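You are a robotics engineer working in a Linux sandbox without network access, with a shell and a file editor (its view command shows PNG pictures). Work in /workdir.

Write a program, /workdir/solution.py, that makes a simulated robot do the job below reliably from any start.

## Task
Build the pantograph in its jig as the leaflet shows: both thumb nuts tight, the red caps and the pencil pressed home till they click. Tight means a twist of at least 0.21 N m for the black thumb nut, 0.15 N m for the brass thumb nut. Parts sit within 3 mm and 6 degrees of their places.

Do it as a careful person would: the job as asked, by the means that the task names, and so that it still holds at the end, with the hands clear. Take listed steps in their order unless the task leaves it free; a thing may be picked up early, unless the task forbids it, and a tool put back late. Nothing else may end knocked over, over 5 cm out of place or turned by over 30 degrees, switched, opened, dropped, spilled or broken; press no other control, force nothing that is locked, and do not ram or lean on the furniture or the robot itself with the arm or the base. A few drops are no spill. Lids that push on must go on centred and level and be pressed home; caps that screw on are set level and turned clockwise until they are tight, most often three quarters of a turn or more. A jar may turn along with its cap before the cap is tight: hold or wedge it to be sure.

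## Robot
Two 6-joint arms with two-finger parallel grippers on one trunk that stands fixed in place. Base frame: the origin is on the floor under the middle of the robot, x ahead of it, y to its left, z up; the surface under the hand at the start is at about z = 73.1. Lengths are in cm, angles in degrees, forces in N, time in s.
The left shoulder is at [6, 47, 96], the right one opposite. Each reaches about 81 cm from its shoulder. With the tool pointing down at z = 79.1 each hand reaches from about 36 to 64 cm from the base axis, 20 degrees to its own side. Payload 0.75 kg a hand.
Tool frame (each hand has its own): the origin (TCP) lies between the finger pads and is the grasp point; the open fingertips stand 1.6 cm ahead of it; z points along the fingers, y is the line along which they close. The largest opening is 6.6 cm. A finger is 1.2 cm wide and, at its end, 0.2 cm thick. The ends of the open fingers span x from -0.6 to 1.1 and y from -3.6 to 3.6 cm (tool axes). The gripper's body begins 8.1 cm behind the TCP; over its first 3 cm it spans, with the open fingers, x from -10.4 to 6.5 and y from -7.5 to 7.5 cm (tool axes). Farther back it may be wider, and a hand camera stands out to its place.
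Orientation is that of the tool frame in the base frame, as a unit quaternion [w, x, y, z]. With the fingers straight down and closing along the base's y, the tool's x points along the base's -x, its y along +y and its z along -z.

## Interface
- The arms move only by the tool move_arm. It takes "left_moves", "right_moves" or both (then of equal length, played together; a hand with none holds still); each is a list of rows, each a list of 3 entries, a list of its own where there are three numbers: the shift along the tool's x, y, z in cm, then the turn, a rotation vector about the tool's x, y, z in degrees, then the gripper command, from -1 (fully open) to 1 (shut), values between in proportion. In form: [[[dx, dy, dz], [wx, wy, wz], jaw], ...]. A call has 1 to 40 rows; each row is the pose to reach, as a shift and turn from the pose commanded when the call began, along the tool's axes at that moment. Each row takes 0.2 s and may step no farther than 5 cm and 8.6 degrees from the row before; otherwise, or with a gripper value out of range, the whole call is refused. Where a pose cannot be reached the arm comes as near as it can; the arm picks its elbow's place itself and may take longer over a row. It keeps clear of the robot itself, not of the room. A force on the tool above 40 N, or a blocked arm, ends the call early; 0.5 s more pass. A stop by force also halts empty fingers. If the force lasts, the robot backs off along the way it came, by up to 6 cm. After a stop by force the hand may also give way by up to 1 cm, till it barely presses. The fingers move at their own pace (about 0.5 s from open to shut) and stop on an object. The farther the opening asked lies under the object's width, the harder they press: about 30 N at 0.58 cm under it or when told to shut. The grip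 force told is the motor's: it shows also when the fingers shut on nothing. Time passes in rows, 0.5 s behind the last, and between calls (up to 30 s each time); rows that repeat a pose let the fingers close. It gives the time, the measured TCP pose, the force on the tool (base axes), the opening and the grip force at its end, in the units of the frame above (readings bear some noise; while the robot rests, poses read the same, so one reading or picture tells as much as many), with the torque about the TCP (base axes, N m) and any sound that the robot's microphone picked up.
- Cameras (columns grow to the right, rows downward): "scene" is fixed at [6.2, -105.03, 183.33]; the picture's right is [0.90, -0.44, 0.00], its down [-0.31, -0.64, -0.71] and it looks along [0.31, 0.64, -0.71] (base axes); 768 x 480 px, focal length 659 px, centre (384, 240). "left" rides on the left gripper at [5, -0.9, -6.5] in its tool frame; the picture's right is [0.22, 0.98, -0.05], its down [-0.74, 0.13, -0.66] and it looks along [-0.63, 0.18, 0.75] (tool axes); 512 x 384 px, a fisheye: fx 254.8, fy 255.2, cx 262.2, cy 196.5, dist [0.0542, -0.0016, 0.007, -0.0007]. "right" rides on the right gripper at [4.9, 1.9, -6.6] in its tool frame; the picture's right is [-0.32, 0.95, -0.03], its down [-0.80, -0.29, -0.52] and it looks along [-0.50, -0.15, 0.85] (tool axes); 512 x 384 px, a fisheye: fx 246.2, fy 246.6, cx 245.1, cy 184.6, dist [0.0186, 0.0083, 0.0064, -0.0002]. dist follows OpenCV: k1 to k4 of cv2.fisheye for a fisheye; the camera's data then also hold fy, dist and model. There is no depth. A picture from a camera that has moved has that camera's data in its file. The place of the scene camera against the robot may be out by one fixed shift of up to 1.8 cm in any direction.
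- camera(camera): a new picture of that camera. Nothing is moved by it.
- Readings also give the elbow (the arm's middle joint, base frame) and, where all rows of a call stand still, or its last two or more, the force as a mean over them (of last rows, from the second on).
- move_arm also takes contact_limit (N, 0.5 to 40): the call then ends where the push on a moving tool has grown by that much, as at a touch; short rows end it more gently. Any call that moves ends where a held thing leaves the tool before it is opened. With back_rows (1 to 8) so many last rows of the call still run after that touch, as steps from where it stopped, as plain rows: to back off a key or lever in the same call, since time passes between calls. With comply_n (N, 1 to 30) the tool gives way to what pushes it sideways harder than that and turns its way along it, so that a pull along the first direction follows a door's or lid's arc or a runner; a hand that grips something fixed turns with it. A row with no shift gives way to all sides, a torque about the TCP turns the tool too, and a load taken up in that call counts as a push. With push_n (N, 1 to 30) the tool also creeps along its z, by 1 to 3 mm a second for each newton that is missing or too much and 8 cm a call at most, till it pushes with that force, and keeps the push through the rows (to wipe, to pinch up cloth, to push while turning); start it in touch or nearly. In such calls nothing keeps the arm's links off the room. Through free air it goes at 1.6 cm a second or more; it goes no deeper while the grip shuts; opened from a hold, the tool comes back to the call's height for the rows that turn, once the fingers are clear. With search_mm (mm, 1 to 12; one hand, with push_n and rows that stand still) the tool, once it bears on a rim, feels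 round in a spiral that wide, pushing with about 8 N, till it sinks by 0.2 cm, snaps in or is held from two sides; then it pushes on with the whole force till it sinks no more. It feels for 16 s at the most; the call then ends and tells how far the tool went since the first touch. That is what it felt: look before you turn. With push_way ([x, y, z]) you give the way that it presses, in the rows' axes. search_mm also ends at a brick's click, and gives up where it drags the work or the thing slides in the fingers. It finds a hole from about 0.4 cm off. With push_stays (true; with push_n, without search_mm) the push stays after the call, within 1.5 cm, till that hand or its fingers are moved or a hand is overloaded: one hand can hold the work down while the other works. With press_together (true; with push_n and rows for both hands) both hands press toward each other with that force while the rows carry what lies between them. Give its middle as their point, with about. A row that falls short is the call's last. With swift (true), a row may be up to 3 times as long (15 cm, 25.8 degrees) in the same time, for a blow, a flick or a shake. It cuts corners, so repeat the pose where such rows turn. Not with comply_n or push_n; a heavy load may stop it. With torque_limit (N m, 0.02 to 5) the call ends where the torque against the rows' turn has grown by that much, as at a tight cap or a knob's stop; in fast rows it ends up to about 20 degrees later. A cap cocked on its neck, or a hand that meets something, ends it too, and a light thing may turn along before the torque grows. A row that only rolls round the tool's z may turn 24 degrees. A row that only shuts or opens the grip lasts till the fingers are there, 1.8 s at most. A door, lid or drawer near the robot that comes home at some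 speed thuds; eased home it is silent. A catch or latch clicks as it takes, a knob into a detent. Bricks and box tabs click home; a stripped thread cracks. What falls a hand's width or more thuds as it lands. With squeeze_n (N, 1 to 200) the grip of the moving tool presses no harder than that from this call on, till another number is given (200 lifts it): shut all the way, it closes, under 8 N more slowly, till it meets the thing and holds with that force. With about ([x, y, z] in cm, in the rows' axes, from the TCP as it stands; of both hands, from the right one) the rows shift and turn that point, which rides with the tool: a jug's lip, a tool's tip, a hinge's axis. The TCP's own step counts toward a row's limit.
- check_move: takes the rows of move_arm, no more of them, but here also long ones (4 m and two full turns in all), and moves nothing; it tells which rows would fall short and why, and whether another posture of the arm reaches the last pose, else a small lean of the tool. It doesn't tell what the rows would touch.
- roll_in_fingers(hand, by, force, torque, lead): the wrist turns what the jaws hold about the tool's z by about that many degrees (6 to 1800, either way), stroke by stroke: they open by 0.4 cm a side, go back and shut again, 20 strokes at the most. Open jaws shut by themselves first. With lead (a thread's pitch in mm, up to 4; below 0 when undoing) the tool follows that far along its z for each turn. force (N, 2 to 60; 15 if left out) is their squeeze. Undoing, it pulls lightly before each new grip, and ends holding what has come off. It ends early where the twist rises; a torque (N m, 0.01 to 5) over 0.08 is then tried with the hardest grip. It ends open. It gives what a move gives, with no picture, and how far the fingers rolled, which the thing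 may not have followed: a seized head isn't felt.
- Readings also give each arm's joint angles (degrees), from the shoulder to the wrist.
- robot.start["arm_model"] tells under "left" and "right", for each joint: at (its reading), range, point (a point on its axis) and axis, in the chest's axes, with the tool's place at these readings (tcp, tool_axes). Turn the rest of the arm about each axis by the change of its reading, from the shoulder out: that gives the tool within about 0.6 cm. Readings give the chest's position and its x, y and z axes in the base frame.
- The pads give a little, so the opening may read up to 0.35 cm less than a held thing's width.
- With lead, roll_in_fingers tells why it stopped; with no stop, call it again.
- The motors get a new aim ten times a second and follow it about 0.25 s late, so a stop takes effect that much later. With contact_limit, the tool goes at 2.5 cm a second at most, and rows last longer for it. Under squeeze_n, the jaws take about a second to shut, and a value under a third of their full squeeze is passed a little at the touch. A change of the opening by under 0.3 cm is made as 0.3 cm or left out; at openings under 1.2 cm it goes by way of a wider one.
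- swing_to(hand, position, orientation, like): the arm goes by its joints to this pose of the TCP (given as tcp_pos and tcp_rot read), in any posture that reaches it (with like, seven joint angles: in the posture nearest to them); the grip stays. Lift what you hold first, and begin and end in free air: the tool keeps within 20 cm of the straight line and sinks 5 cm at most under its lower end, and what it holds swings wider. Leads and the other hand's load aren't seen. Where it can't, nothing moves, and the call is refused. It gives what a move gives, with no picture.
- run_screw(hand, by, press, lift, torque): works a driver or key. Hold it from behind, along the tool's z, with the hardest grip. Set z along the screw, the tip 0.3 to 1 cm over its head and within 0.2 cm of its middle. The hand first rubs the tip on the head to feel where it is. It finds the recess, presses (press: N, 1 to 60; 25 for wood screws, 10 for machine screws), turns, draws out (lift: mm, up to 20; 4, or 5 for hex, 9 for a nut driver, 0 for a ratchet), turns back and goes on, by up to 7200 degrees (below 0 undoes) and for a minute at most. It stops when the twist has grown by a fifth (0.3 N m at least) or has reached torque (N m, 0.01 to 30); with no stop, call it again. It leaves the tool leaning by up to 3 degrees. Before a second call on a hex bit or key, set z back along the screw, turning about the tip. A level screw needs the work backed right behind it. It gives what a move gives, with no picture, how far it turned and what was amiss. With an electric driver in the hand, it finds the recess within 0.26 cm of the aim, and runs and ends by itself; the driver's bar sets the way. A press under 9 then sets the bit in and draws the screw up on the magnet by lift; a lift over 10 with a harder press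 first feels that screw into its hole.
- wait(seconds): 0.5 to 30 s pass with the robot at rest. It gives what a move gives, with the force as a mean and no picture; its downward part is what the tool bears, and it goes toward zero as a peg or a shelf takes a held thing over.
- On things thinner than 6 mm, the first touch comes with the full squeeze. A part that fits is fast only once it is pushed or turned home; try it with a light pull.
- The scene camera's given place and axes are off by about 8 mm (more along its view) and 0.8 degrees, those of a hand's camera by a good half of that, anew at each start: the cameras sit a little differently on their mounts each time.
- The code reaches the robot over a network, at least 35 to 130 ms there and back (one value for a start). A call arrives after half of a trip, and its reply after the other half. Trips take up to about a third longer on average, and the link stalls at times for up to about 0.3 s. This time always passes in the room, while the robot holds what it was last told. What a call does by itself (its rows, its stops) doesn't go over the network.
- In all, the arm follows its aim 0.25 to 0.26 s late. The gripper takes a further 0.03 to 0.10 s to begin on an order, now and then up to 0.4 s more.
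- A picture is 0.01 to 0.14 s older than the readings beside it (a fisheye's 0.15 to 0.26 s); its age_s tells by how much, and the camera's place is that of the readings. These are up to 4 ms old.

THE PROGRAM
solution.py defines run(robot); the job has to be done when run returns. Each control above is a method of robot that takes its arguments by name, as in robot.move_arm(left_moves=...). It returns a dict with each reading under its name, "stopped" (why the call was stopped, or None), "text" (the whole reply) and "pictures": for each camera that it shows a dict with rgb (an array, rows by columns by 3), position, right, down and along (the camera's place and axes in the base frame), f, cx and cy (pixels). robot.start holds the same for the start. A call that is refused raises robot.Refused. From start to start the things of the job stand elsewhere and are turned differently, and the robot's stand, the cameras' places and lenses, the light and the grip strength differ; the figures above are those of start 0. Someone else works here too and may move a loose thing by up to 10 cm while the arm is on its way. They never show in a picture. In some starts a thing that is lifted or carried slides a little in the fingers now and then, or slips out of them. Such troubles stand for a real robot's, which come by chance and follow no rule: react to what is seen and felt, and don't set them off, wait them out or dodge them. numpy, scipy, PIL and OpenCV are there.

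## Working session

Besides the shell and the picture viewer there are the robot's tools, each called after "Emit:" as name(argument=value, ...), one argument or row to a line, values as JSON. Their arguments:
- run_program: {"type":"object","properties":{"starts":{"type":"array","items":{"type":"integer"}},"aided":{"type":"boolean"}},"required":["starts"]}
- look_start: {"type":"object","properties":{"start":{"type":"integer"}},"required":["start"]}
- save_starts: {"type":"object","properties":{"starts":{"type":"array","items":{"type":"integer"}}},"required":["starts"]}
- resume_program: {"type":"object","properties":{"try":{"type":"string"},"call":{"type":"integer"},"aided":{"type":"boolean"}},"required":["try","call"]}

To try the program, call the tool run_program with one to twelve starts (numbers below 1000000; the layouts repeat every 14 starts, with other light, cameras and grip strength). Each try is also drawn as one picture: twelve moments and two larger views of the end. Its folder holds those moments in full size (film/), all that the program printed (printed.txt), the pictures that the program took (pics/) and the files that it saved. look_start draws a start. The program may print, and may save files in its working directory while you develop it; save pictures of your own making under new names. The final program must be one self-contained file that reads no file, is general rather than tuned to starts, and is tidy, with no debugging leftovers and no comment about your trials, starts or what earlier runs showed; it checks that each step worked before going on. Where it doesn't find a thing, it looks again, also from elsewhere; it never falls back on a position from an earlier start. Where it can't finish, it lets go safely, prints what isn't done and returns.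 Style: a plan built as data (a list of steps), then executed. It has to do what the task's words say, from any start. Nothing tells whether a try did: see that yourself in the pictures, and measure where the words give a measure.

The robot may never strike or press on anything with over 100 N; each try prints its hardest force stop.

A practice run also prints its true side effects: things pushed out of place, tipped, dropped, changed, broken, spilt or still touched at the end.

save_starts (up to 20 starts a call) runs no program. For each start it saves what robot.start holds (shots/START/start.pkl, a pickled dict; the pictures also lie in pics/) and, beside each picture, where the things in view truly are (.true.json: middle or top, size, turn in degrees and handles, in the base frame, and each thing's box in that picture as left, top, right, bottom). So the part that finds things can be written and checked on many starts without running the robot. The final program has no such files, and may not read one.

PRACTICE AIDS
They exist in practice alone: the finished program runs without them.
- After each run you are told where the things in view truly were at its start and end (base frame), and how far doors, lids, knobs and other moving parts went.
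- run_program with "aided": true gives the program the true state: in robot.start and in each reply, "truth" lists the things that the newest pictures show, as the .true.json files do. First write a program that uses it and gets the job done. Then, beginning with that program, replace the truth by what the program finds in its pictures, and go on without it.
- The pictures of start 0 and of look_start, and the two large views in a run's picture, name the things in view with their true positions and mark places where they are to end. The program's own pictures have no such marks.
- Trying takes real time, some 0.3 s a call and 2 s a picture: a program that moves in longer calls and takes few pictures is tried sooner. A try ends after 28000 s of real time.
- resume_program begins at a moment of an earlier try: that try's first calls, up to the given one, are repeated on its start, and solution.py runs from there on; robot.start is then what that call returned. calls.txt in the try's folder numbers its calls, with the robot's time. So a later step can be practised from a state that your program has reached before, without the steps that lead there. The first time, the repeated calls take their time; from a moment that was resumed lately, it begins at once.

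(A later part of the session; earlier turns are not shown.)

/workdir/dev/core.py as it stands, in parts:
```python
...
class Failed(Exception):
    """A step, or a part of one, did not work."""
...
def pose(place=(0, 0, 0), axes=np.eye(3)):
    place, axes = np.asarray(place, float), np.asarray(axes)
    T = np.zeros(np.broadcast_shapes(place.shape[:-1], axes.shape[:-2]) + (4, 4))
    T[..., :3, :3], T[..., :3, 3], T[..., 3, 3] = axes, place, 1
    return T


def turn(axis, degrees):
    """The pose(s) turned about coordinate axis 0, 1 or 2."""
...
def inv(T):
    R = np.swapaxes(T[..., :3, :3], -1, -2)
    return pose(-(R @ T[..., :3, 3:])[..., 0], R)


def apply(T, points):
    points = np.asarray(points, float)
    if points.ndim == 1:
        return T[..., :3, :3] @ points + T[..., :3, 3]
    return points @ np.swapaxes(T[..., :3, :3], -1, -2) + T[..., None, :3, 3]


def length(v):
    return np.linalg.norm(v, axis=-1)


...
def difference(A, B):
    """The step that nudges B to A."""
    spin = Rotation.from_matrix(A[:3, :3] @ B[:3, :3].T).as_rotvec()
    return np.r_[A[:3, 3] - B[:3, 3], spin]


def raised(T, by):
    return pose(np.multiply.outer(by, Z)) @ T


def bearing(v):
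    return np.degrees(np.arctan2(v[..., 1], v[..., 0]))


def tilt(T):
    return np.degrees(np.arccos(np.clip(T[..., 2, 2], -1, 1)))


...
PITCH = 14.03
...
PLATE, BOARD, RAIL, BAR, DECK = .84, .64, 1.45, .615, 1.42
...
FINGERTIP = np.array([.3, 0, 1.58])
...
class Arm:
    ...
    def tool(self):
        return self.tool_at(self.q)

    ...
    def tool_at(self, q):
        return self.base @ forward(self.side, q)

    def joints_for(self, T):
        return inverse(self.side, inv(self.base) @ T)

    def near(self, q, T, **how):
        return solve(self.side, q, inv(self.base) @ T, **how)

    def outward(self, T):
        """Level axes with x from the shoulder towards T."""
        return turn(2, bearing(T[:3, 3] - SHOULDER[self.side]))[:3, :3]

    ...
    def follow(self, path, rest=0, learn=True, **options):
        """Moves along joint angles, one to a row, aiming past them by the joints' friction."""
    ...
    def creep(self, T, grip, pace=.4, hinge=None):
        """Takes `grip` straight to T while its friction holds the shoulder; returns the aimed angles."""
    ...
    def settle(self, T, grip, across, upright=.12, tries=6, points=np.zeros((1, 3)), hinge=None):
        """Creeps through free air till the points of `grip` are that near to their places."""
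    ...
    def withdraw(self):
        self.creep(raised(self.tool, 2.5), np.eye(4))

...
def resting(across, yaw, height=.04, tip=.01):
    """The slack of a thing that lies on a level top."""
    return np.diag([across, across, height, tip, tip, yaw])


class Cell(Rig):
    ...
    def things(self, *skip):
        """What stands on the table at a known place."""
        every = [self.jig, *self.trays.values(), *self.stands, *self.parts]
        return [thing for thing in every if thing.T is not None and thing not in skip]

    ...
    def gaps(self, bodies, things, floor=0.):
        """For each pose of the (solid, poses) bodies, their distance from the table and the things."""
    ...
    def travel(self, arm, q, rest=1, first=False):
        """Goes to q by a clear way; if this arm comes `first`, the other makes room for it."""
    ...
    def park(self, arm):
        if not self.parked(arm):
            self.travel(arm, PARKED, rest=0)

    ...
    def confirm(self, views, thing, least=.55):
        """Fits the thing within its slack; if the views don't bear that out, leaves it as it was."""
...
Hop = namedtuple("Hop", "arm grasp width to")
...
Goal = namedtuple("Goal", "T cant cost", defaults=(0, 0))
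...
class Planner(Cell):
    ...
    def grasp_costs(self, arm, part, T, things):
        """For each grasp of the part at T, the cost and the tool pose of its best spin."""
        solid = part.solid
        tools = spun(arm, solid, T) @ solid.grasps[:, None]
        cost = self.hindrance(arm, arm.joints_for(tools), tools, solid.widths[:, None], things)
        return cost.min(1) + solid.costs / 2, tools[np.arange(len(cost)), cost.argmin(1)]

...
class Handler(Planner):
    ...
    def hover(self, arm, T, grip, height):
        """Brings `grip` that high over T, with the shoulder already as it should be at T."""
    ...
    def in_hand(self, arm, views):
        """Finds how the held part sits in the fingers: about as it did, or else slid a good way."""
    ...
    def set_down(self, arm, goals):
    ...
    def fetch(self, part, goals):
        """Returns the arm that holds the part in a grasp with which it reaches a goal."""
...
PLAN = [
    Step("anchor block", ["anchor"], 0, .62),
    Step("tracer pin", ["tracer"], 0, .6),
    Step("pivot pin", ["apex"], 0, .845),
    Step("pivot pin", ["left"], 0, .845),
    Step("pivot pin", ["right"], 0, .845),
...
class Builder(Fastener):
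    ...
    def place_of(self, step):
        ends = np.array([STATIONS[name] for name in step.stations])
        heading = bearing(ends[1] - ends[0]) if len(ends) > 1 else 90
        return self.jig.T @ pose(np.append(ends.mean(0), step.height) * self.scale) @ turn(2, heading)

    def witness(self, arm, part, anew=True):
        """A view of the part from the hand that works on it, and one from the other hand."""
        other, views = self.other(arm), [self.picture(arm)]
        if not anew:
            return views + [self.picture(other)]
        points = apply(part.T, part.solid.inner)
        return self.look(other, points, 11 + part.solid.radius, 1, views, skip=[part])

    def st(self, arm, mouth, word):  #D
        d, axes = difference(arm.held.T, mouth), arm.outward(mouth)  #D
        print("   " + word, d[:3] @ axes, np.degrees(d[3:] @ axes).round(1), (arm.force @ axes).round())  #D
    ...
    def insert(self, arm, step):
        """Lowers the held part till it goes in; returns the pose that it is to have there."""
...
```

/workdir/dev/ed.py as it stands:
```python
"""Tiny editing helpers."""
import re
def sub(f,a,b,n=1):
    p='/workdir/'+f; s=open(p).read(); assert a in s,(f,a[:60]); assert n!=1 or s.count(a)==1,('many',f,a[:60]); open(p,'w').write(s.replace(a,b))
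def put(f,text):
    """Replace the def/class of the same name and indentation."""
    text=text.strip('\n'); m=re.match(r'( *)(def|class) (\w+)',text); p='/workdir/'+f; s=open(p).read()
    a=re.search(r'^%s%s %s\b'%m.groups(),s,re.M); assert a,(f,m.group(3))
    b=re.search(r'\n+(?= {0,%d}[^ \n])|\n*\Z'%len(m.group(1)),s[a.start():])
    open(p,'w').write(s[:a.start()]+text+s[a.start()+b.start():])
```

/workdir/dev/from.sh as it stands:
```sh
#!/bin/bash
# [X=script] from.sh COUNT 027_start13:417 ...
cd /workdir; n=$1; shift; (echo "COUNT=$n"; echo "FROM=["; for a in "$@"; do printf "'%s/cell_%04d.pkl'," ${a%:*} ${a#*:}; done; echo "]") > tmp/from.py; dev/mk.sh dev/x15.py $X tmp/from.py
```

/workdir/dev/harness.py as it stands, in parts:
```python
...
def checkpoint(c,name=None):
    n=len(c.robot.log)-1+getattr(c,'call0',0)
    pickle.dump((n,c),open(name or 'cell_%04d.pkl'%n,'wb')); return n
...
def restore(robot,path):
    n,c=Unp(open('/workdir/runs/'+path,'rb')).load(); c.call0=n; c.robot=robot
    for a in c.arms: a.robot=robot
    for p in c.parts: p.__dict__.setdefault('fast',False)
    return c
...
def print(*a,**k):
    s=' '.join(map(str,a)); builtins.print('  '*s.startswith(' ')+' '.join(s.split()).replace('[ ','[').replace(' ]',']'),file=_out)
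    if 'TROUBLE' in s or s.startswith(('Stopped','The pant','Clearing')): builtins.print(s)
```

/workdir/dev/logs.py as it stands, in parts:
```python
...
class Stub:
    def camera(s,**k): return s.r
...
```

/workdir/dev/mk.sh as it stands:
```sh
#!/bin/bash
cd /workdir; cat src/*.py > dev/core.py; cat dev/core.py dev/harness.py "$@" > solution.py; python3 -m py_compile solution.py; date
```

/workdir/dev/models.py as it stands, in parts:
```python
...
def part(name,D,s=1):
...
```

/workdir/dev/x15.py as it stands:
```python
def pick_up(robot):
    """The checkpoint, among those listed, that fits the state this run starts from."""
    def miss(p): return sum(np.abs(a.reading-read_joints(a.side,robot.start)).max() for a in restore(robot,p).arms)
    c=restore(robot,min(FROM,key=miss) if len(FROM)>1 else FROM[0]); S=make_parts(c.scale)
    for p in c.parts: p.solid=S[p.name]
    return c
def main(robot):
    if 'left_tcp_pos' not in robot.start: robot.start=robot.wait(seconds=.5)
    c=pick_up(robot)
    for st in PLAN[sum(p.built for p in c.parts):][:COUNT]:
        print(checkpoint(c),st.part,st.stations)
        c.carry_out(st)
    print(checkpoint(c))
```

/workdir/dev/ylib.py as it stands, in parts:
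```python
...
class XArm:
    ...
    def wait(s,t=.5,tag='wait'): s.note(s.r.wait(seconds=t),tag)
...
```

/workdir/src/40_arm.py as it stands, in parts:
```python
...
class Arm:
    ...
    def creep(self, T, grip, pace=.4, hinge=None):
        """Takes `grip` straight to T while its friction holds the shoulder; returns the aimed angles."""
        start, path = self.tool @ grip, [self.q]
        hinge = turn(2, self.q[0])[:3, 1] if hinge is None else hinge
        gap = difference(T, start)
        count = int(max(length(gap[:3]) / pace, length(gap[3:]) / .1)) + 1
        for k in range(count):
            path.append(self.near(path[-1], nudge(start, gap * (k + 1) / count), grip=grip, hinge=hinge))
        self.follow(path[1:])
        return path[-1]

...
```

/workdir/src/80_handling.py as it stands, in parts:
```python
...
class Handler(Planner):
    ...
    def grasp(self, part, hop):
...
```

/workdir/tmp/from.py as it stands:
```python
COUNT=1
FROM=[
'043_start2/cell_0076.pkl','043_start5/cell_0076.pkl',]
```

```bash
cd /workdir
cat > dev/t10.py <<'E'
import sys,glob
exec(open('/workdir/dev/core.py').read()); exec(open('/workdir/dev/harness.py').read().split('import builtins')[0])
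for s in (2,):
    c=restore(None,'043_start%d/cell_0076.pkl'%s); J=c.jig.T; arm=c.arms[0]; s=c.scale
    b=[p for p in c.parts if p.name=='anchor bar'][0]; eye=pose(np.array([PITCH,0,BAR/2])*s)
    arm.held=b; arm.width=arm.opening=1.8
    for lean in (15,25):
      arm.grip=inv(pose(-.2*Z)@turn(1,180-lean)@pose(-FINGERTIP)); grip=arm.grip@eye
      for P in ((11,-3,2.6),(21.5,0,3.3)):
        A=pose(apply(J,np.array(P)*s)); A=pose(A[:3,3],arm.outward(A))
        for yaw,skew,sg in ((-20,20,1),(-20,30,1),(20,20,1),(20,20,-1),(20,30,-1),(-20,20,-1)):
            L=A@turn(2,yaw); q=arm.joints_for(L@inv(grip)); path=[q]; 
            for r in range(5,80,5):
                now=arm.tool_at(path[-1])@grip
                R=turn(2,sg*skew)@turn(0,sg*r)@turn(2,-sg*skew)
                T=pose(A[:3,3]-Z*r/75*.8)@turn(2,bearing(now[:3,0])-bearing(R[:3,0]))@R
                path.append(arm.near(path[-1],T,grip=grip,hinge=Z))
            path=np.array(path); G=arm.tool_at(path)@grip
            bodies=arm.bodies(path,1.8)
            print(lean,P[0],yaw,skew,sg,path[0].round(),path[7].round(),path[-1].round(),'err %.2f'%length((G-A)[:,:2,3]).max(),'yaw',(bearing(G[::5,:3,0])-bearing(A[:3,0])).round(),'clear %.1f'%c.gaps(bodies,c.things(b)+c.walls).min())
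E
cd dev; python3 t10.py | sed 's/  */ /g;s/\. / /g'
```

```text
15 11 -20 20 1 [-37 53 61 -8 52 31.] [-38 53 62 18 34 58.] [-36 53 83 -15 -26 117.] err 0.31 yaw [-20 -42 -69 -67.] clear 1.8
15 11 -20 30 1 [-37 53 61 -8 52 31.] [-45 53 59 31 54 26.] [-53 53 77 92 52 -9.] err 0.04 yaw [-20 -27 -33 -36.] clear 1.8
15 11 20 20 1 [-51 54 61 9 52 -31.] [-50 54 62 37 57 1.] [-51 54 83 105 49 -29.] err 0.03 yaw [ 20 -12 -24 -38.] clear 0.9
15 11 20 20 -1 [-51 54 61 9 52 -31.] [-50 54 62 -16 34 -58.] [ -51 54 83 16 -27 -117.] err 0.25 yaw [20 42 69 66.] clear 0.9
15 11 20 30 -1 [-51 54 61 9 52 -31.] [-42 54 59 -31 54 -25.] [-34 54 76 -91 52 9.] err 0.03 yaw [20 27 32 35.] clear 0.9
15 11 -20 20 -1 [-37 53 61 -8 52 31.] [-38 53 62 -36 57 -1.] [ -37 53 83 -105 48 29.] err 0.03 yaw [-20 12 24 38.] clear 1.8
15 21.5 -20 20 1 [-31 72 23 -7 71 27.] [-31 72 24 12 54 65.] [-24 72 39 -79 14 191.] err 0.04 yaw [-20 -39 -75 -85.] clear -3.0
15 21.5 -20 30 1 [-31 72 23 -7 71 27.] [-38 72 22 26 68 39.] [-49 72 37 73 68 13.] err 0.07 yaw [-20 -26 -32 -24.] clear 2.0
15 21.5 20 20 1 [-43 72 23 7 72 -28.] [-43 72 24 32 74 12.] [-50 72 42 78 69 -4.] err 0.01 yaw [ 20 -13 -18 -19.] clear 2.0
15 21.5 20 20 -1 [-43 72 23 7 72 -28.] [-43 72 23 -12 54 -65.] [ -50 72 39 80 15 -192.] err 0.04 yaw [20 38 75 85.] clear 2.0
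15 21.5 20 30 -1 [-43 72 23 7 72 -28.] [-36 72 21 -25 69 -38.] [-25 72 36 -72 69 -14.] err 0.07 yaw [20 26 31 23.] clear 2.3
15 21.5 -20 20 -1 [-31 72 23 -7 71 27.] [-31 72 24 -31 74 -13.] [-24 72 42 -77 68 4.] err 0.02 yaw [-20 14 18 19.] clear 1.6
25 11 -20 20 1 [-35 49 74 -19 36 42.] [-37 49 73 11 25 57.] [-34 49 77 45 -2 61.] err 0.50 yaw [-20 -39 -57 -69.] clear 1.8
25 11 -20 30 1 [-35 49 74 -19 36 42.] [-40 49 69 20 36 43.] [-36 49 75 62 2 50.] err 0.23 yaw [-20 -33 -57 -70.] clear 1.8
25 11 20 20 1 [-52 49 74 20 37 -43.] [-51 49 73 41 46 -11.] [-48 49 90 116 39 -37.] err 0.07 yaw [ 20 -4 -20 -38.] clear 1.0
25 11 20 20 -1 [-52 49 74 20 37 -43.] [-51 49 73 -9 25 -58.] [-54 49 81 -20 -9 -87.] err 0.61 yaw [20 39 57 68.] clear 1.0
25 11 20 30 -1 [-52 49 74 20 37 -43.] [-48 49 68 -19 36 -45.] [-53 49 75 -51 -0 -62.] err 0.33 yaw [20 34 57 71.] clear 1.0
25 11 -20 20 -1 [-35 49 74 -19 36 42.] [-37 49 73 -40 46 10.] [ -40 49 90 -116 38 37.] err 0.08 yaw [-20 4 20 38.] clear 1.8
25 21.5 -20 20 1 [-30 59 50 -15 48 35.] [-31 59 49 10 37 57.] [-29 59 69 -2 -17 103.] err 0.34 yaw [-20 -36 -59 -61.] clear 0.4
25 21.5 -20 30 1 [-30 59 50 -15 48 35.] [-37 59 46 24 52 30.] [-46 59 59 79 51 4.] err 0.04 yaw [-20 -24 -31 -27.] clear 2.0
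25 21.5 20 20 1 [-45 60 50 16 49 -36.] [-43 60 49 35 55 1.] [-47 60 67 91 49 -17.] err 0.01 yaw [ 20 -7 -18 -25.] clear 2.0
25 21.5 20 20 -1 [-45 60 50 16 49 -36.] [-43 60 49 -8 38 -58.] [ -45 60 61 17 -3 -119.] err 0.54 yaw [20 36 59 63.] clear 2.3
25 21.5 20 30 -1 [-45 60 50 16 49 -36.] [-37 60 46 -23 52 -30.] [-28 60 59 -78 51 -5.] err 0.03 yaw [20 24 30 26.] clear 2.3
25 21.5 -20 20 -1 [-30 59 50 -15 48 35.] [-31 59 49 -34 55 -2.] [-28 59 67 -90 49 17.] err 0.01 yaw [-20 7 18 25.] clear 1.8
```

```bash
cd /workdir && cat > dev/x22.py <<'E'
def tell(c,name,G,word=''):
    for cam in ('scene','left','right'):
        c.robot.camera(camera=cam)
        for t in c.robot.truth:
            if t['name']==name and length(np.array(t['centre'])-G[:3,3])<15:
                print('  TRUE',word,(np.array(t['centre'])-G[:3,3]),'tilt',t['tilt'],t['foot_top_z']); return
def cocking(c,arm,q,eye,T,angles,rise):
    path=[q]
    for angle in angles:
        play=min(angle,12)
        foot=eye@turn(2,-30)@pose(turn(0,play)[:3,2]*-2.5*c.scale)
        spot=pose(T[:3,3]+rise*np.sin(np.radians(angle-play))*Z)
        for _ in range(2):
            q=arm.near(q,spot@turn(2,bearing((arm.tool_at(q)@foot)[:3,0]))@turn(0,-angle),grip=foot,hinge=Z)
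        path.append(q)
    return path[1:]
def main(robot):
    if 'left_tcp_pos' not in robot.start: robot.start=robot.wait(seconds=.5)
    c=pick_up(robot); st=PLAN[2]; G=c.place_of(st); s=c.scale
    pin=min([p for p in c.parts if p.name==st.part],key=lambda p:length(p.middle-G[:3,3]))
    spot=c.jig.T@pose(np.array([12,-2,0])*s)
    c.set_down(c.fetch(pin,[Goal(spot)]),[Goal(spot)])
    bar=[p for p in c.parts if p.name=='anchor bar'][0]; left=c.arms[0]
    eye=pose(np.array([PITCH,0,BAR/2])*s)
    over=lambda T,h: pose(T[:3,3]+h*s*Z,left.outward(T))@turn(2,-15)
    arm=c.fetch(bar,[Goal(over(G,3.5)@inv(eye))])
    c.hover(arm,over(pin.T,3.3),arm.grip@eye,2.)
    views=c.witness(arm,pin); seen=c.in_hand(arm,views)
    pin.slack=resting(.15,.01); print('  seen',seen,c.confirm(views,pin,.45),difference(pin.T,spot)[:3])
    print(checkpoint(c))
    grip=arm.grip@eye; P=pin.T
    def st_(w,T): print('  ',w,(arm.tool@grip-T)[:3,3]@arm.outward(T),'tilt %.1f'%tilt(arm.tool@grip),arm.q.round(1)); tell(c,pin.name,T)
    arm.settle(over(P,4.3),grip,.06,.2); st_('settled',P)
    arm.creep(over(P,3.5),grip,pace=.1); st_('on',P)
    arm.creep(over(P,2.5),grip,pace=.15); st_('down',P)
    print(checkpoint(c))
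    for a in np.arange(2.5,81,2.5).reshape(4,-1):
        arm.follow(cocking(c,arm,arm.q,grip,P,a,.7)); st_('roll',P)
    arm.follow(cocking(c,arm,arm.q,grip,raised(P,1.2),[80],.7)); st_('lift',P)
    print(checkpoint(c))
    pin.T=None; rim=raised(G,.845*s)
    q=arm.joints_for(over(rim,2.5)@inv(grip))
    q=cocking(c,arm,q,grip,raised(rim,1.2),np.arange(0,81,5),0)[-1]
    c.travel(arm,q,first=True); st_('there',G)
    print(checkpoint(c))
    for h in (.8,.4,.1):
        arm.follow(cocking(c,arm,arm.q,grip,raised(rim,h),[80],0)); st_('lower',G)
    for a in np.arange(77.5,-1,-2.5).reshape(8,-1):
        arm.follow(cocking(c,arm,arm.q,grip,rim,a,0)); st_('unroll',G)
    print(checkpoint(c))
E
X=dev/x22.py dev/from.sh 1 043_start2:76 043_start5:76
```

```text
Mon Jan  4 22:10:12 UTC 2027
```

Emit:
resume_program(
  try="043_start2",
  call=76,
  aided=true,
)

```text
start 2: the program ran to its end; ended at 315 s after 66 calls; force stops 0; side effects: pg long low is still touched; picture: runs/045_start2/film.png
truly, at the start (base frame, cm): anchor block middle [72.4, -33.1, 74.6], turned -126.0 degrees; tracer pin middle [64.0, -43.3, 74.8], turned 71.0 degrees; pivot pin middle [58.9, -31.7, 74.9], turned 148.0 degrees; pivot pin middle [56.5, -32.9, 74.9], turned 11.0 degrees; pivot pin middle [54.4, -37.7, 74.9], turned -144.0 degrees; anchor bar middle [37.9, 40.2, 74.3], turned 179.0 degrees; pencil bar middle [39.0, 33.6, 75.0], turned -171.0 degrees; short bar middle [34.3, 28.6, 74.3], turned 15.0 degrees; short bar middle [36.4, 24.0, 74.3], turned -161.0 degrees; black thumb nut middle [69.0, -41.1, 73.9], turned -176.0 degrees; brass thumb nut middle [66.1, -38.1, 73.9], turned -10.0 degrees; pivot cap middle [62.3, -32.7, 73.8], turned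 -97.0 degrees; pivot cap middle [58.9, -35.9, 73.8], turned -167.0 degrees; pivot cap middle [57.3, -41.3, 73.8], turned -101.0 degrees; green pencil middle [70.0, -45.6, 77.7], turned 159.0 degrees; parts board middle [64.3, -37.1, 75.0], turned -111.0 degrees
truly, at the end (base frame, cm): anchor block middle [72.4, -33.1, 74.6], turned -126.0 degrees; tracer pin middle [64.0, -43.3, 74.8], turned 71.0 degrees; pivot pin middle [57.2, -3.5, 75.2], turned 174.0 degrees; pivot pin middle [56.5, -32.9, 74.9], turned 11.0 degrees; pivot pin middle [54.4, -37.7, 74.9], turned -144.0 degrees; anchor bar middle [59.6, 11.8, 76.6], turned -53.0 degrees; pencil bar middle [39.0, 33.6, 75.0], turned -171.0 degrees; short bar middle [34.3, 28.6, 74.3], turned 15.0 degrees; short bar middle [36.4, 24.0, 74.3], turned -161.0 degrees; black thumb nut middle [69.0, -41.1, 73.9], turned -176.0 degrees; brass thumb nut middle [66.1, -38.1, 73.9], turned -10.0 degrees; pivot cap middle [62.3, -32.7, 73.8], turned -97.0 degrees; pivot cap middle [58.9, -35.9, 73.8], turned -167.0 degrees; pivot cap middle [57.3, -41.3, 73.8], turned -101.0 degrees; green pencil middle [70.0, -45.6, 77.7], turned 159.0 degrees; parts board middle [40.9, 33.7, 73.3], turned -72.0 degrees
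```

```bash
cd /workdir && cat runs/045_start2/trace.txt
```

```text
  picked right w 0.45/0.57 m 0.66 lean 35 [0.48 0.18 1.85] [0.45 0.18 1.76]
  picked left w 1.75/1.86 m 0.91 lean 20 [-2.68 -0. -0.23] [-2.66 0. -0.2]
  seen True True [0.19 0.15 0.01]
102
  settled [-0.02 -0.02 4.09] tilt 5.3 [-35.5 43.7 74.7 -9.3 48.5 -152.6]
  TRUE [-0.27 0.53 1.82] tilt 0 [73.4, 76.9]
  on [0.02 0.11 3.38] tilt 2.3 [-35.4 43.6 78.7 -10.8 41.7 -151.1]
  TRUE [-0.17 0.53 1.82] tilt 3 [73.4, 77.0]
  down [0.04 0.07 2.69] tilt 3.1 [-36.3 43.5 85.2 -11.1 29.8 -151.2]
  TRUE [-0.07 0.53 1.82] tilt 2 [73.4, 76.9]
108
  roll [0.46 -2.79 2.95] tilt 16.0 [-42.3 43.6 77.8 -17.8 44.4 -177.2]
  TRUE [-1.67 -1.77 1.82] tilt 2 [73.4, 76.9]
  roll [2.51 -3.52 5.71] tilt 32.7 [-41.4 43.6 76.3 -37.9 43.5 -177.2]
  TRUE [-1.77 -1.87 1.82] tilt 0 [73.4, 76.9]
  roll [-0.1 1.41 2.7] tilt 58.5 [-34.9 43.5 82.9 -68.2 46.2 -177.3]
  TRUE [-1.77 -1.87 1.82] tilt 0 [73.4, 76.9]
  roll [-1.3 1.92 1.76] tilt 78.9 [-38.7 43.3 96.7 -120.8 42. -151.]
  TRUE [-1.77 -1.87 1.82] tilt 0 [73.4, 76.9]
  lift [-1.01 2.05 2.77] tilt 80.1 [-34.9 43.3 95.4 -110.8 48.1 -155.4]
  TRUE [-1.77 -1.87 1.82] tilt 0 [73.4, 76.9]
118
  there [-0.98 2.12 2.4] tilt 79.5 [-25.7 53.7 72.2 -89.4 55. -174.9]
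  TRUE [-10.48 -3.94 1.83] tilt 0 [73.4, 76.9]
120
  lower [-0.79 2.23 2.56] tilt 79.5 [-25.9 53.6 72.3 -90. 54.5 -174.4]
  TRUE [-10.48 -3.94 1.83] tilt 0 [73.4, 76.9]
  lower [-0.79 2.26 2.18] tilt 79.4 [-26.5 53.6 73.3 -91.9 52.8 -173.]
  TRUE [-10.48 -3.94 1.83] tilt 0 [73.4, 76.9]
  lower [-0.81 2.22 1.93] tilt 79.4 [-27. 53.6 74.2 -93.7 51.6 -171.4]
  TRUE [-10.48 -3.94 1.83] tilt 0 [73.4, 76.9]
  unroll [0.23 1.71 3.26] tilt 68.2 [-27.4 53.8 67.2 -75.6 52.1 -177.4]
  TRUE [-10.48 -3.94 1.83] tilt 0 [73.4, 76.9]
  unroll [1.4 0.28 5.07] tilt 55.1 [-29.1 53.9 61.6 -59.5 53. -177.5]
  TRUE [-10.48 -3.94 1.83] tilt 0 [73.4, 76.9]
  unroll [2.47 -1.91 6.71] tilt 42.6 [-31.8 54.1 57.3 -45.9 53. -176.9]
  TRUE [-10.48 -3.94 1.83] tilt 0 [73.4, 76.9]
  unroll [3.07 -5.21 7.4] tilt 29.5 [-36.1 54.1 55.3 -32.1 50.8 -176.9]
  TRUE [-10.48 -3.94 1.83] tilt 0 [73.4, 76.9]
  unroll [2.09 -5.48 6.06] tilt 21.1 [-37.1 54.1 54.7 -22.8 53.3 -177.2]
  TRUE [-10.48 -3.94 1.83] tilt 0 [73.4, 76.9]
  unroll [1.01 -4.31 4.69] tilt 14.3 [-37.1 54.1 54.2 -14.7 56.4 -177.2]
  TRUE [-10.48 -3.94 1.83] tilt 0 [73.4, 76.9]
  unroll [-0. 0.1 3.15] tilt 10.0 [-32.6 54. 56.6 -12. 55.8 -168.3]
  TRUE [-10.48 -3.94 1.83] tilt 0 [73.4, 76.9]
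  unroll [0.04 0.03 3.23] tilt 0.1 [-30.1 54. 60.1 -10.2 47.8 -150.9]
  TRUE [-10.48 -3.94 1.83] tilt 0 [73.4, 76.9]
142
cpu 2 calls 66
```

```bash
cd /workdir && python3 - <<'E'
import sys; sys.path.insert(0,'dev')
from ed import *
sub('dev/x22.py',"Goal(over(G,3.5)@inv(eye))","Goal(over(G,2.5)@turn(2,-5)@turn(0,-45)@turn(2,30)@inv(eye))")
E
X=dev/x22.py dev/from.sh 1 043_start2:76 043_start5:76
```

```text
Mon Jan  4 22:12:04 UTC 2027
```

Emit:
resume_program(
  try="043_start2",
  call=76,
  aided=true,
)

```text
start 2: the program ran to its end; ended at 346 s after 74 calls; force stops 0; side effects: pg long low is still touched; picture: runs/046_start2/film.png
truly, at the start (base frame, cm): anchor block middle [72.4, -33.1, 74.6], turned -126.0 degrees; tracer pin middle [64.0, -43.3, 74.8], turned 71.0 degrees; pivot pin middle [58.9, -31.7, 74.9], turned 148.0 degrees; pivot pin middle [56.5, -32.9, 74.9], turned 11.0 degrees; pivot pin middle [54.4, -37.7, 74.9], turned -144.0 degrees; anchor bar middle [37.9, 40.2, 74.3], turned 179.0 degrees; pencil bar middle [39.0, 33.6, 75.0], turned -171.0 degrees; short bar middle [34.3, 28.6, 74.3], turned 15.0 degrees; short bar middle [36.4, 24.0, 74.3], turned -161.0 degrees; black thumb nut middle [69.0, -41.1, 73.9], turned -176.0 degrees; brass thumb nut middle [66.1, -38.1, 73.9], turned -10.0 degrees; pivot cap middle [62.3, -32.7, 73.8], turned -97.0 degrees; pivot cap middle [58.9, -35.9, 73.8], turned -167.0 degrees; pivot cap middle [57.3, -41.3, 73.8], turned -101.0 degrees; green pencil middle [70.0, -45.6, 77.7], turned 159.0 degrees; parts board middle [64.3, -37.1, 75.0], turned -111.0 degrees
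truly, at the end (base frame, cm): anchor block middle [72.4, -33.1, 74.6], turned -126.0 degrees; tracer pin middle [64.0, -43.3, 74.8], turned 71.0 degrees; pivot pin middle [58.8, -1.2, 75.2], turned 159.0 degrees; pivot pin middle [56.5, -32.9, 74.9], turned 11.0 degrees; pivot pin middle [54.4, -37.7, 74.9], turned -144.0 degrees; anchor bar middle [59.3, 11.7, 77.0], turned -53.0 degrees; pencil bar middle [39.0, 33.6, 75.0], turned -171.0 degrees; short bar middle [34.3, 28.6, 74.3], turned 15.0 degrees; short bar middle [36.4, 24.0, 74.3], turned -161.0 degrees; black thumb nut middle [69.0, -41.1, 73.9], turned -176.0 degrees; brass thumb nut middle [66.1, -38.1, 73.9], turned -10.0 degrees; pivot cap middle [62.3, -32.7, 73.8], turned -97.0 degrees; pivot cap middle [58.9, -35.9, 73.8], turned -167.0 degrees; pivot cap middle [57.3, -41.3, 73.8], turned -101.0 degrees; green pencil middle [70.0, -45.6, 77.7], turned 159.0 degrees; parts board middle [40.9, 33.7, 73.3], turned -72.0 degrees
```

```bash
cd /workdir && cat runs/046_start2/trace.txt
```

```text
  picked right w 0.45/0.57 m 0.66 lean 35 [0.44 0.16 1.78] [0.45 0.18 1.76]
  picked left w 1.75/1.86 m 0.89 lean 45 [-2.38 0. -0.23] [-2.47 0. -0.08]
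  seen True True [0.25 0.05 0.01]
103
  settled [0.01 0.03 4.1] tilt 3.1 [-31.2 41.3 103.5 58.7 -22.7 142.1]
  TRUE [-0.22 0.53 1.82] tilt 0 [73.4, 76.9]
  on [0.1 0.17 3.49] tilt 1.2 [-31.3 41.2 102.6 63.8 -21.1 136.]
  TRUE [-0.22 0.53 1.82] tilt 0 [73.4, 76.9]
  down [0.13 0.2 2.52] tilt 1.5 [-31.8 41.2 101.3 72.5 -18.9 126.]
  TRUE [-0.22 0.53 1.82] tilt 0 [73.4, 76.9]
114
  roll [0.18 0.16 2.21] tilt 19.9 [-28.5 41.4 90.8 118.9 -32.5 68.4]
  TRUE [-0.22 0.53 1.82] tilt 0 [73.4, 76.9]
  roll [0.57 0.83 2.36] tilt 40.1 [-28.5 41.6 84.6 125.4 -42.9 37.3]
  TRUE [-0.22 0.53 1.82] tilt 0 [73.4, 76.9]
  roll [0.48 1.54 2.27] tilt 59.8 [-27.9 41.6 85.2 114.6 -46.4 22.]
  TRUE [-0.22 0.53 1.82] tilt 0 [73.4, 76.9]
  roll [0.06 2.37 1.78] tilt 79.4 [-27.5 41.4 93.3 89.3 -46. 23.2]
  TRUE [-0.22 0.53 1.82] tilt 0 [73.4, 76.9]
  lift [0.06 2.07 2.69] tilt 80.1 [-26.2 41.5 90.9 94. -49.4 19.7]
  TRUE [-0.22 0.53 1.82] tilt 0 [73.4, 76.9]
124
  there [-0.16 2.37 2.66] tilt 79.7 [-23.5 47.5 77.8 -82.2 45.5 -170.8]
  TRUE [-8.88 -1.64 1.83] tilt 0 [73.4, 76.9]
128
  lower [-0.22 2.35 2.31] tilt 79.6 [-23.8 47.5 78.7 -83.7 44.4 -169.5]
  TRUE [-8.88 -1.64 1.83] tilt 0 [73.4, 76.9]
  lower [-0.2 2.3 2.06] tilt 79.6 [-24.3 47.5 79.5 -85.4 43.3 -168.2]
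  TRUE [-8.88 -1.64 1.83] tilt 0 [73.4, 76.9]
  lower [-0.29 2.3 1.65] tilt 79.6 [-24.8 47.4 80.3 -86.6 42.2 -167.7]
  TRUE [-8.88 -1.64 1.83] tilt 0 [73.4, 76.9]
  unroll [0.04 2.09 1.95] tilt 70.1 [-25.2 47.6 75.8 -72.5 42.4 -171.4]
  TRUE [-8.88 -1.64 1.83] tilt 0 [73.4, 76.9]
  unroll [0.21 1.73 2.25] tilt 60.1 [-25.7 47.7 72.7 -61.1 43.3 -170.8]
  TRUE [-8.88 -1.64 1.83] tilt 0 [73.4, 76.9]
  unroll [0.41 1.31 2.66] tilt 49.9 [-26.2 47.7 70.9 -52.6 43.6 -166.1]
  TRUE [-8.88 -1.64 1.83] tilt 0 [73.4, 76.9]
  unroll [0.64 1. 3.08] tilt 39.6 [-26.2 47.7 70.8 -47.7 42.4 -157.2]
  TRUE [-8.88 -1.64 1.83] tilt 0 [73.4, 76.9]
  unroll [0.44 0.67 3.09] tilt 29.8 [-25.7 47.6 72.4 -46.1 40. -144.8]
  TRUE [-8.88 -1.64 1.83] tilt 0 [73.4, 76.9]
  unroll [0.26 0.45 3.22] tilt 19.8 [-25. 47.6 75.7 -49.8 35. -127.9]
  TRUE [-8.88 -1.64 1.83] tilt 0 [73.4, 76.9]
  unroll [0.04 0.25 3.22] tilt 9.9 [-24.9 47.5 80.4 -59.6 28. -107.7]
  TRUE [-8.88 -1.64 1.83] tilt 0 [73.4, 76.9]
  unroll [-0.04 0.07 3.19] tilt 0.7 [-26.5 47.3 86.6 -83.4 19.1 -78.1]
  TRUE [-8.88 -1.64 1.83] tilt 0 [73.4, 76.9]
150
cpu 2 calls 74
```

```bash
cd /workdir && cat > dev/t10.py <<'E'
import sys,glob
exec(open('/workdir/dev/core.py').read()); exec(open('/workdir/dev/harness.py').read().split('import builtins')[0])
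c=restore(None,'043_start2/cell_0076.pkl'); J=c.jig.T; arm=c.arms[0]; s=c.scale
b=[p for p in c.parts if p.name=='short bar'][0]; eye=pose(np.array([PITCH/2,0,BAR/2])*s)
for st in PLAN[:2]: [p for p in c.parts if p.name==st.part][0].T=c.place_of(st)
arm.held=b; arm.width=arm.opening=1.8
for hold,lean in ((-3,30),(-3,35),(-6,25),(-6,30)):
  arm.grip=inv(pose(-.2*Z+hold*s*X)@turn(1,180-lean)@pose(-FINGERTIP)); grip=arm.grip@eye
  for yaw,skew in ((-10,30),(-20,30),(-20,40)):
    for P in ((12,-2,0),(21.5,0,.85)):
        A=pose(apply(J,np.array(P)*s)); A=pose(A[:3,3],arm.outward(A))
        L=raised(A,2.4)@turn(2,yaw); q=arm.joints_for(L@inv(grip)); path=[q]; err=0
        for r in range(5,81,5):
            foot=grip@turn(2,-skew)@pose(turn(0,min(r,12))[:3,2]*-2.5*s)
            for _ in range(2): q=arm.near(q,pose(A[:3,3])@turn(2,bearing((arm.tool_at(q)@foot)[:3,0]))@turn(0,-r),grip=foot,hinge=Z)
            path.append(q); err=max(err,length((arm.tool_at(q)@foot-A)[:3,3]))
        path=np.array(path); G=arm.tool_at(path)@grip
        bodies=arm.bodies(path,1.8)[2:]
        print(hold,lean,P[0],yaw,skew,path[0,1:].round(),path[8,2:].round(),path[-1,2:].round(),'err %.2f'%err,'yaw',(bearing(G[::4,:3,0])-bearing(A[:3,0])).round(),'clear %.1f'%c.gaps(bodies,c.things(b)+c.walls).min())
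E
cd dev; python3 t10.py | sed 's/  */ /g;s/\. / /g'
```

```text
-3 30 12 -10 30 [ 51 72 -14 29 24.] [ 68 -27 30 -35.] [ 87 -130 31 34.] err 0.18 yaw [-10 19 40 38 46.] clear 2.2
-3 30 21.5 -10 30 [62 46 -9 42 19.] [ 44 -21 40 -43.] [ 61 -91 41 2.] err 0.18 yaw [-10 18 39 35 32.] clear 2.0
-3 30 12 -20 30 [ 53 67 -23 35 43.] [ 63 -34 42 -17.] [ 83 -110 40 23.] err 0.01 yaw [-20 9 27 30 36.] clear 1.3
-3 30 21.5 -20 30 [ 66 38 -17 50 35.] [ 34 -21 50 -40.] [ 52 -82 50 -4.] err 0.05 yaw [-20 16 36 27 24.] clear 2.0
-3 30 12 -20 40 [ 53 67 -23 35 43.] [ 61 -22 39 -44.] [ 76 -91 40 -3.] err 0.14 yaw [-20 16 42 41 36.] clear 3.0
-3 30 21.5 -20 40 [ 66 38 -17 50 35.] [ 34 -18 50 -50.] [ 46 -72 49 -25.] err 0.19 yaw [-20 17 42 45 30.] clear 2.2
-3 35 12 -10 30 [ 49 77 -22 21 33.] [ 72 -27 26 -31.] [ 88 16 -21 -122.] err 0.15 yaw [-10 15 35 58 54.] clear 2.0
-3 35 21.5 -10 30 [ 59 55 -14 32 24.] [ 52 -21 33 -38.] [ 66 -97 33 7.] err 0.21 yaw [-10 16 35 38 33.] clear 2.9
-3 35 12 -20 30 [ 52 72 -34 29 54.] [ 66 -36 39 -8.] [ 85 -112 36 25.] err 0.02 yaw [-20 2 21 27 33.] clear 1.2
-3 35 21.5 -20 30 [ 63 48 -24 40 42.] [ 42 -21 44 -35.] [ 59 -85 43 0.] err 0.03 yaw [-20 9 31 26 25.] clear 2.1
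-3 35 12 -20 40 [ 52 72 -34 29 54.] [ 63 -20 37 -40.] [ 77 -89 37 -4.] err 0.10 yaw [-20 7 37 38 33.] clear 3.0
-3 35 21.5 -20 40 [ 63 48 -24 40 42.] [ 42 -17 44 -45.] [ 52 -71 42 -25.] err 0.19 yaw [-20 14 36 50 30.] clear 3.0
-6 25 12 -10 30 [ 48 76 -10 32 22.] [ 72 -33 34 -29.] [ 91 -130 34 33.] err 0.17 yaw [-10 18 39 38 48.] clear 3.0
-6 25 21.5 -10 30 [58 53 -8 45 18.] [ 51 -27 42 -37.] [ 68 -96 44 7.] err 0.18 yaw [-10 18 39 35 34.] clear 3.0
-6 25 12 -20 30 [ 50 71 -18 38 40.] [ 67 -36 47 -13.] [ 88 -110 44 24.] err 0.01 yaw [-20 7 26 30 37.] clear 2.0
-6 25 21.5 -20 30 [ 62 45 -14 51 34.] [ 41 -27 53 -34.] [ 60 -86 53 1.] err 0.04 yaw [-20 15 34 28 26.] clear 3.0
-6 25 12 -20 40 [ 50 71 -18 38 40.] [ 64 -27 43 -39.] [ 80 -93 45 -1.] err 0.13 yaw [-20 15 42 40 36.] clear 3.0
-6 25 21.5 -20 40 [ 62 45 -14 51 34.] [ 41 -23 51 -45.] [ 53 -77 52 -20.] err 0.18 yaw [-20 17 41 44 31.] clear 3.0
-6 30 12 -10 30 [ 46 81 -17 24 28.] [ 76 -32 30 -26.] [ 92 -130 30 34.] err 0.21 yaw [-10 15 35 59 46.] clear 3.0
-6 30 21.5 -10 30 [ 55 61 -12 35 22.] [ 57 -27 36 -32.] [ 73 -101 37 11.] err 0.20 yaw [-10 16 35 36 35.] clear 3.0
-6 30 12 -20 30 [ 49 76 -27 31 49.] [ 70 -38 44 -6.] [ 90 -111 41 26.] err 0.02 yaw [-20 1 20 26 34.] clear 2.1
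-6 30 21.5 -20 30 [ 58 54 -20 42 40.] [ 48 -28 48 -27.] [ 66 -88 47 4.] err 0.01 yaw [-20 8 28 26 26.] clear 3.0
-6 30 12 -20 40 [ 49 76 -27 31 49.] [ 67 -25 41 -36.] [ 81 -91 42 -1.] err 0.08 yaw [-20 6 37 37 33.] clear 3.0
-6 30 21.5 -20 40 [ 58 54 -20 42 40.] [ 47 -22 47 -40.] [ 58 -76 46 -19.] err 0.17 yaw [-20 14 36 47 30.] clear 3.0
```

```bash
cd /workdir && python3 - <<'E'
import sys; sys.path.insert(0,'dev')
from ed import *
put('src/80_handling.py','''
    def take_hold(self, part, arms, later=()):
        """Grasps the part with whichever of the arms does that best, minding the poses it is to have later."""
        things = self.things(part)
        costs, tools = map(np.array, zip(*(self.grasp_costs(arm, part, part.T, things) for arm in arms)))
        for T in later:
            costs += [self.grasp_costs(arm, part, T, things)[0] for arm in arms]
        if not np.isfinite(costs.min()):
            raise Failed(f"no hand gets at the {part.name}")
        side, k = np.unravel_index(costs.argmin(), costs.shape)
        self.grasp(part, Hop(arms[side], inv(part.T) @ tools[side, k], part.solid.widths[k], None))
        return arms[side]
''')
sub('dev/x22.py',"p.name=='anchor bar'","p.name=='short bar'")
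sub('dev/x22.py',"[PITCH,0,BAR/2]","[PITCH/2,0,BAR/2]")
sub('dev/x22.py',"    arm=c.fetch(bar,[Goal(over(G,2.5)@turn(2,-5)@turn(0,-45)@turn(2,30)@inv(eye))])\n","""    arm=c.take_hold(bar,[left],[over(G,3.3)@turn(2,-10)@inv(eye),over(G,2.5)@turn(2,20)@turn(0,-30)@turn(2,30)@inv(eye)])
    if arm.grip[2,0]<0: arm.grip=arm.grip@turn(2,180)
    arm.withdraw()
""")
sub('dev/x22.py',"turn(2,-15)","turn(2,-20)")
E
X=dev/x22.py dev/from.sh 1 043_start2:76 043_start5:76
```

```text
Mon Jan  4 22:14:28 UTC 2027
```

Emit:
resume_program(
  try="043_start2",
  call=76,
  aided=true,
)

```text
start 2: the program ran to its end; ended at 319 s after 68 calls; force stops 0; side effects: pg short low is still touched; picture: runs/047_start2/film.png
truly, at the start (base frame, cm): anchor block middle [72.4, -33.1, 74.6], turned -126.0 degrees; tracer pin middle [64.0, -43.3, 74.8], turned 71.0 degrees; pivot pin middle [58.9, -31.7, 74.9], turned 148.0 degrees; pivot pin middle [56.5, -32.9, 74.9], turned 11.0 degrees; pivot pin middle [54.4, -37.7, 74.9], turned -144.0 degrees; anchor bar middle [37.9, 40.2, 74.3], turned 179.0 degrees; pencil bar middle [39.0, 33.6, 75.0], turned -171.0 degrees; short bar middle [34.3, 28.6, 74.3], turned 15.0 degrees; short bar middle [36.4, 24.0, 74.3], turned -161.0 degrees; black thumb nut middle [69.0, -41.1, 73.9], turned -176.0 degrees; brass thumb nut middle [66.1, -38.1, 73.9], turned -10.0 degrees; pivot cap middle [62.3, -32.7, 73.8], turned -97.0 degrees; pivot cap middle [58.9, -35.9, 73.8], turned -167.0 degrees; pivot cap middle [57.3, -41.3, 73.8], turned -101.0 degrees; green pencil middle [70.0, -45.6, 77.7], turned 159.0 degrees; parts board middle [64.3, -37.1, 75.0], turned -111.0 degrees
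truly, at the end (base frame, cm): anchor block middle [72.4, -33.1, 74.6], turned -126.0 degrees; tracer pin middle [64.0, -43.3, 74.8], turned 71.0 degrees; pivot pin middle [59.9, 0.9, 74.1], turned 156.0 degrees; pivot pin middle [56.5, -32.9, 74.9], turned 11.0 degrees; pivot pin middle [54.4, -37.7, 74.9], turned -144.0 degrees; anchor bar middle [37.9, 40.2, 74.3], turned 179.0 degrees; pencil bar middle [39.0, 33.6, 75.0], turned -171.0 degrees; short bar middle [64.0, 6.8, 76.8], turned 122.0 degrees; short bar middle [36.4, 24.0, 74.3], turned -161.0 degrees; black thumb nut middle [69.0, -41.1, 73.9], turned -176.0 degrees; brass thumb nut middle [66.0, -38.1, 73.9], turned -9.0 degrees; pivot cap middle [62.3, -32.7, 73.8], turned -97.0 degrees; pivot cap middle [58.9, -35.9, 73.8], turned -167.0 degrees; pivot cap middle [57.3, -41.3, 73.8], turned -101.0 degrees; green pencil middle [70.0, -45.6, 77.7], turned 159.0 degrees; leaflet middle [83.9, 7.0, 86.2], turned -84.0 degrees
```

```bash
cd /workdir && cat runs/047_start2/trace.txt
```

```text
  picked right w 0.45/0.57 m 0.65 lean 35 [0.36 0.12 1.68] [0.45 0.18 1.76]
  picked left w 1.75/1.86 m 0.68 lean 40 [2.54 -0. -0.08] [2.5 -0. -0.11]
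  seen True True [0.21 -0.04 0.02]
99
  settled [-0.07 -0.15 4.07] tilt 11.4 [-33.4 51. 65.3 -31.4 40. 48.7]
  TRUE [-0.18 0.53 1.81] tilt 0 [73.4, 76.9]
  on [0.12 0.08 3.48] tilt 8.5 [-33.5 50.9 68.5 -35. 34.7 53.4]
  TRUE [-0.18 0.53 1.81] tilt 1 [73.4, 76.9]
  down [0.08 0.16 2.56] tilt 3.8 [-33.7 50.7 74.2 -45.1 26.2 65.2]
  TRUE [-0.08 0.63 1.81] tilt 2 [73.4, 76.9]
110
  roll [0.19 0.26 2.35] tilt 20.0 [-35. 50.9 70.5 -38. 33.3 34.4]
  TRUE [0.12 0.73 1.81] tilt 7 [73.4, 77.0]
  roll [0.24 0.96 2.44] tilt 40.1 [-35.3 50.9 68.2 -41.6 37.4 7.9]
  TRUE [0.52 1.03 1.81] tilt 25 [73.3, 77.2]
  roll [0.1 1.96 2.38] tilt 59.6 [-33.1 50.8 72. -62.5 36.5 4.9]
  TRUE [0.82 1.43 1.71] tilt 44 [73.2, 76.9]
  roll [-0.6 2.27 1.75] tilt 79.6 [-32.6 50.5 82.8 -102.1 35.4 22.4]
  TRUE [0.62 2.03 1.41] tilt 63 [73.3, 76.2]
  lift [-0.4 2.1 2.75] tilt 80.3 [-31.1 50.6 80.3 -95. 39.2 17.1]
  TRUE [0.52 1.53 1.71] tilt 40 [73.3, 76.9]
120
  there [-0.58 2.24 2.5] tilt 79.7 [-26.1 60.1 60. -80.8 39.7 -0.2]
  TRUE [-7.78 0.46 0.73] tilt 90 [73.3, 75.0]
122
  lower [-0.49 2.33 2.55] tilt 79.7 [-26.2 60.1 60. -81.2 39.4 0.]
  TRUE [-7.78 0.46 0.73] tilt 90 [73.3, 75.0]
  lower [-0.48 2.36 2.28] tilt 79.8 [-26.5 60. 60.8 -82.9 38.2 1.2]
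  TRUE [-7.78 0.46 0.73] tilt 90 [73.3, 75.0]
  lower [-0.51 2.29 1.95] tilt 79.9 [-26.9 60. 61.8 -84.8 37. 2.6]
  TRUE [-7.78 0.46 0.73] tilt 90 [73.3, 75.0]
  unroll [-0.47 2.07 1.79] tilt 70.3 [-27.8 60.2 57. -66.9 37.3 -6.7]
  TRUE [-7.78 0.46 0.73] tilt 90 [73.3, 75.0]
  unroll [-0.22 1.96 2.18] tilt 60.2 [-29.2 60.4 52.5 -51.3 38.6 -12.8]
  TRUE [-7.78 0.46 0.73] tilt 90 [73.3, 75.0]
  unroll [0.01 1.51 2.68] tilt 50.2 [-31. 60.5 49.1 -38.4 40.2 -15.7]
  TRUE [-7.78 0.46 0.73] tilt 90 [73.3, 75.0]
  unroll [0.18 1.3 3.02] tilt 39.8 [-32.2 60.6 47.3 -29.1 41.5 -12.7]
  TRUE [-7.78 0.46 0.73] tilt 90 [73.3, 75.0]
  unroll [0.13 0.67 3.1] tilt 30.3 [-32.3 60.5 47.5 -25.6 42.3 -1.1]
  TRUE [-7.78 0.46 0.73] tilt 90 [73.3, 75.0]
  unroll [0.14 0.22 3.13] tilt 20.0 [-31.3 60.5 49.1 -26.5 40.8 17.3]
  TRUE [-7.78 0.46 0.73] tilt 90 [73.3, 75.0]
  unroll [0.05 0.04 3.29] tilt 10.0 [-29.6 60.4 51.6 -31.3 37.5 38.5]
  TRUE [-7.78 0.46 0.73] tilt 90 [73.3, 75.0]
  unroll [0.03 0.06 3.27] tilt 0.3 [-28.3 60.2 55.9 -40.3 30.9 60.3]
  TRUE [-7.78 0.46 0.73] tilt 90 [73.3, 75.0]
144
cpu 2 calls 68
```

```bash
cd /workdir
python3 - <<'E'
import sys; sys.path.insert(0,'dev')
from ed import *
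sub('src/40_arm.py',"count = int(max(length(gap[:3]) / pace, length(gap[3:]) / .1)) + 1","count = int(max(length(gap[:3]), 4 * length(gap[3:])) / pace) + 1")
E
cat > dev/x22.py <<'E'
def tell(c,name,G,word=''):
    for cam in ('scene','left','right'):
        c.robot.camera(camera=cam)
        for t in c.robot.truth:
            if t['name']==name and length(np.array(t['centre'])-G[:3,3])<15:
                p=np.array(t['centre']); c.__dict__.setdefault('bias',p-c.pin.middle)
                return '%s %d'%((p-c.bias-G[:3,3])@c.arms[0].outward(G),t['tilt'])
def main(robot):
    if 'left_tcp_pos' not in robot.start: robot.start=robot.wait(seconds=.5)
    c=pick_up(robot); st=PLAN[2]; G=c.place_of(st); s=c.scale; left,right=c.arms; arm=left
    eye=pose(np.array([PITCH/2,0,BAR/2])*s)
    over=lambda T,h: pose(T[:3,3]+h*s*Z,left.outward(T))@turn(2,20)
    def st_(w): print('  ',w,(arm.tool@arm.grip@eye-G)[:3,3]@arm.outward(G),'tilt %.0f'%tilt(arm.tool@arm.grip),arm.q[1:].round(),'TRUE',tell(c,'pivot pin',G))
    if not left.held:
        c.pin=pin=min([p for p in c.parts if p.name==st.part],key=lambda p:length(p.middle-G[:3,3]))
        spot=pose(-7*right.outward(G)[:,0])@G
        c.set_down(c.fetch(pin,[Goal(spot)]),[Goal(spot)])
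        bar=[p for p in c.parts if p.name=='short bar'][0]
        c.take_hold(bar,[left],[over(G,3.3)@turn(2,10)@inv(eye),over(G,2.5)@turn(2,-20)@turn(0,30)@turn(2,-30)@inv(eye)])
        if arm.grip[2,0]<0: arm.grip=arm.grip@turn(2,180)
        arm.withdraw()
        c.hover(arm,over(pin.T,3.7),arm.grip@eye,1.7)
        views=c.witness(arm,pin); seen=c.in_hand(arm,views)
        pin.slack=resting(.15,.01); print('  seen',seen,c.confirm(views,pin,.45),difference(pin.T,spot)[:3])
        c.park(right)
        grip=arm.grip@eye; P=pin.T
        arm.settle(over(P,4.3),grip,.06,.2); st_('settled')
        arm.creep(over(P,3.5),grip,pace=.1); st_('on')
        arm.creep(over(P,2.4),grip,pace=.15); st_('down')
        print(checkpoint(c))
    def wield(T,*stages):
        for lean,slack,back,up in stages:
            foot=arm.grip@eye@turn(2,30)@pose(turn(0,-slack)[:3,2]*-2.3*s)
            spot=pose(T[:3,3])@turn(2,bearing((arm.tool@foot)[:3,0]))@pose(np.array([0,-back,up])*s)
            arm.creep(spot@turn(0,lean),foot,pace=.15,hinge=Z); st_('%d %.1f %.1f'%(lean,back,up))
    wield(c.pin.T,(15,14,0,0),(40,15,0,.3),(65,15,0,.55))
    wield(G,(65,15,3,.55),(65,15,1.65,.55),(65,15,.9,1.4),(65,15,.25,1.45),(50,0,-.15,.95),(35,0,-.15,.8),(20,0,-.1,.6),(0,0,0,.45))
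    print(checkpoint(c))
E
X=dev/x22.py dev/from.sh 1 043_start2:76 043_start5:76
```

```text
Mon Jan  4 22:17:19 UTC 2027
```

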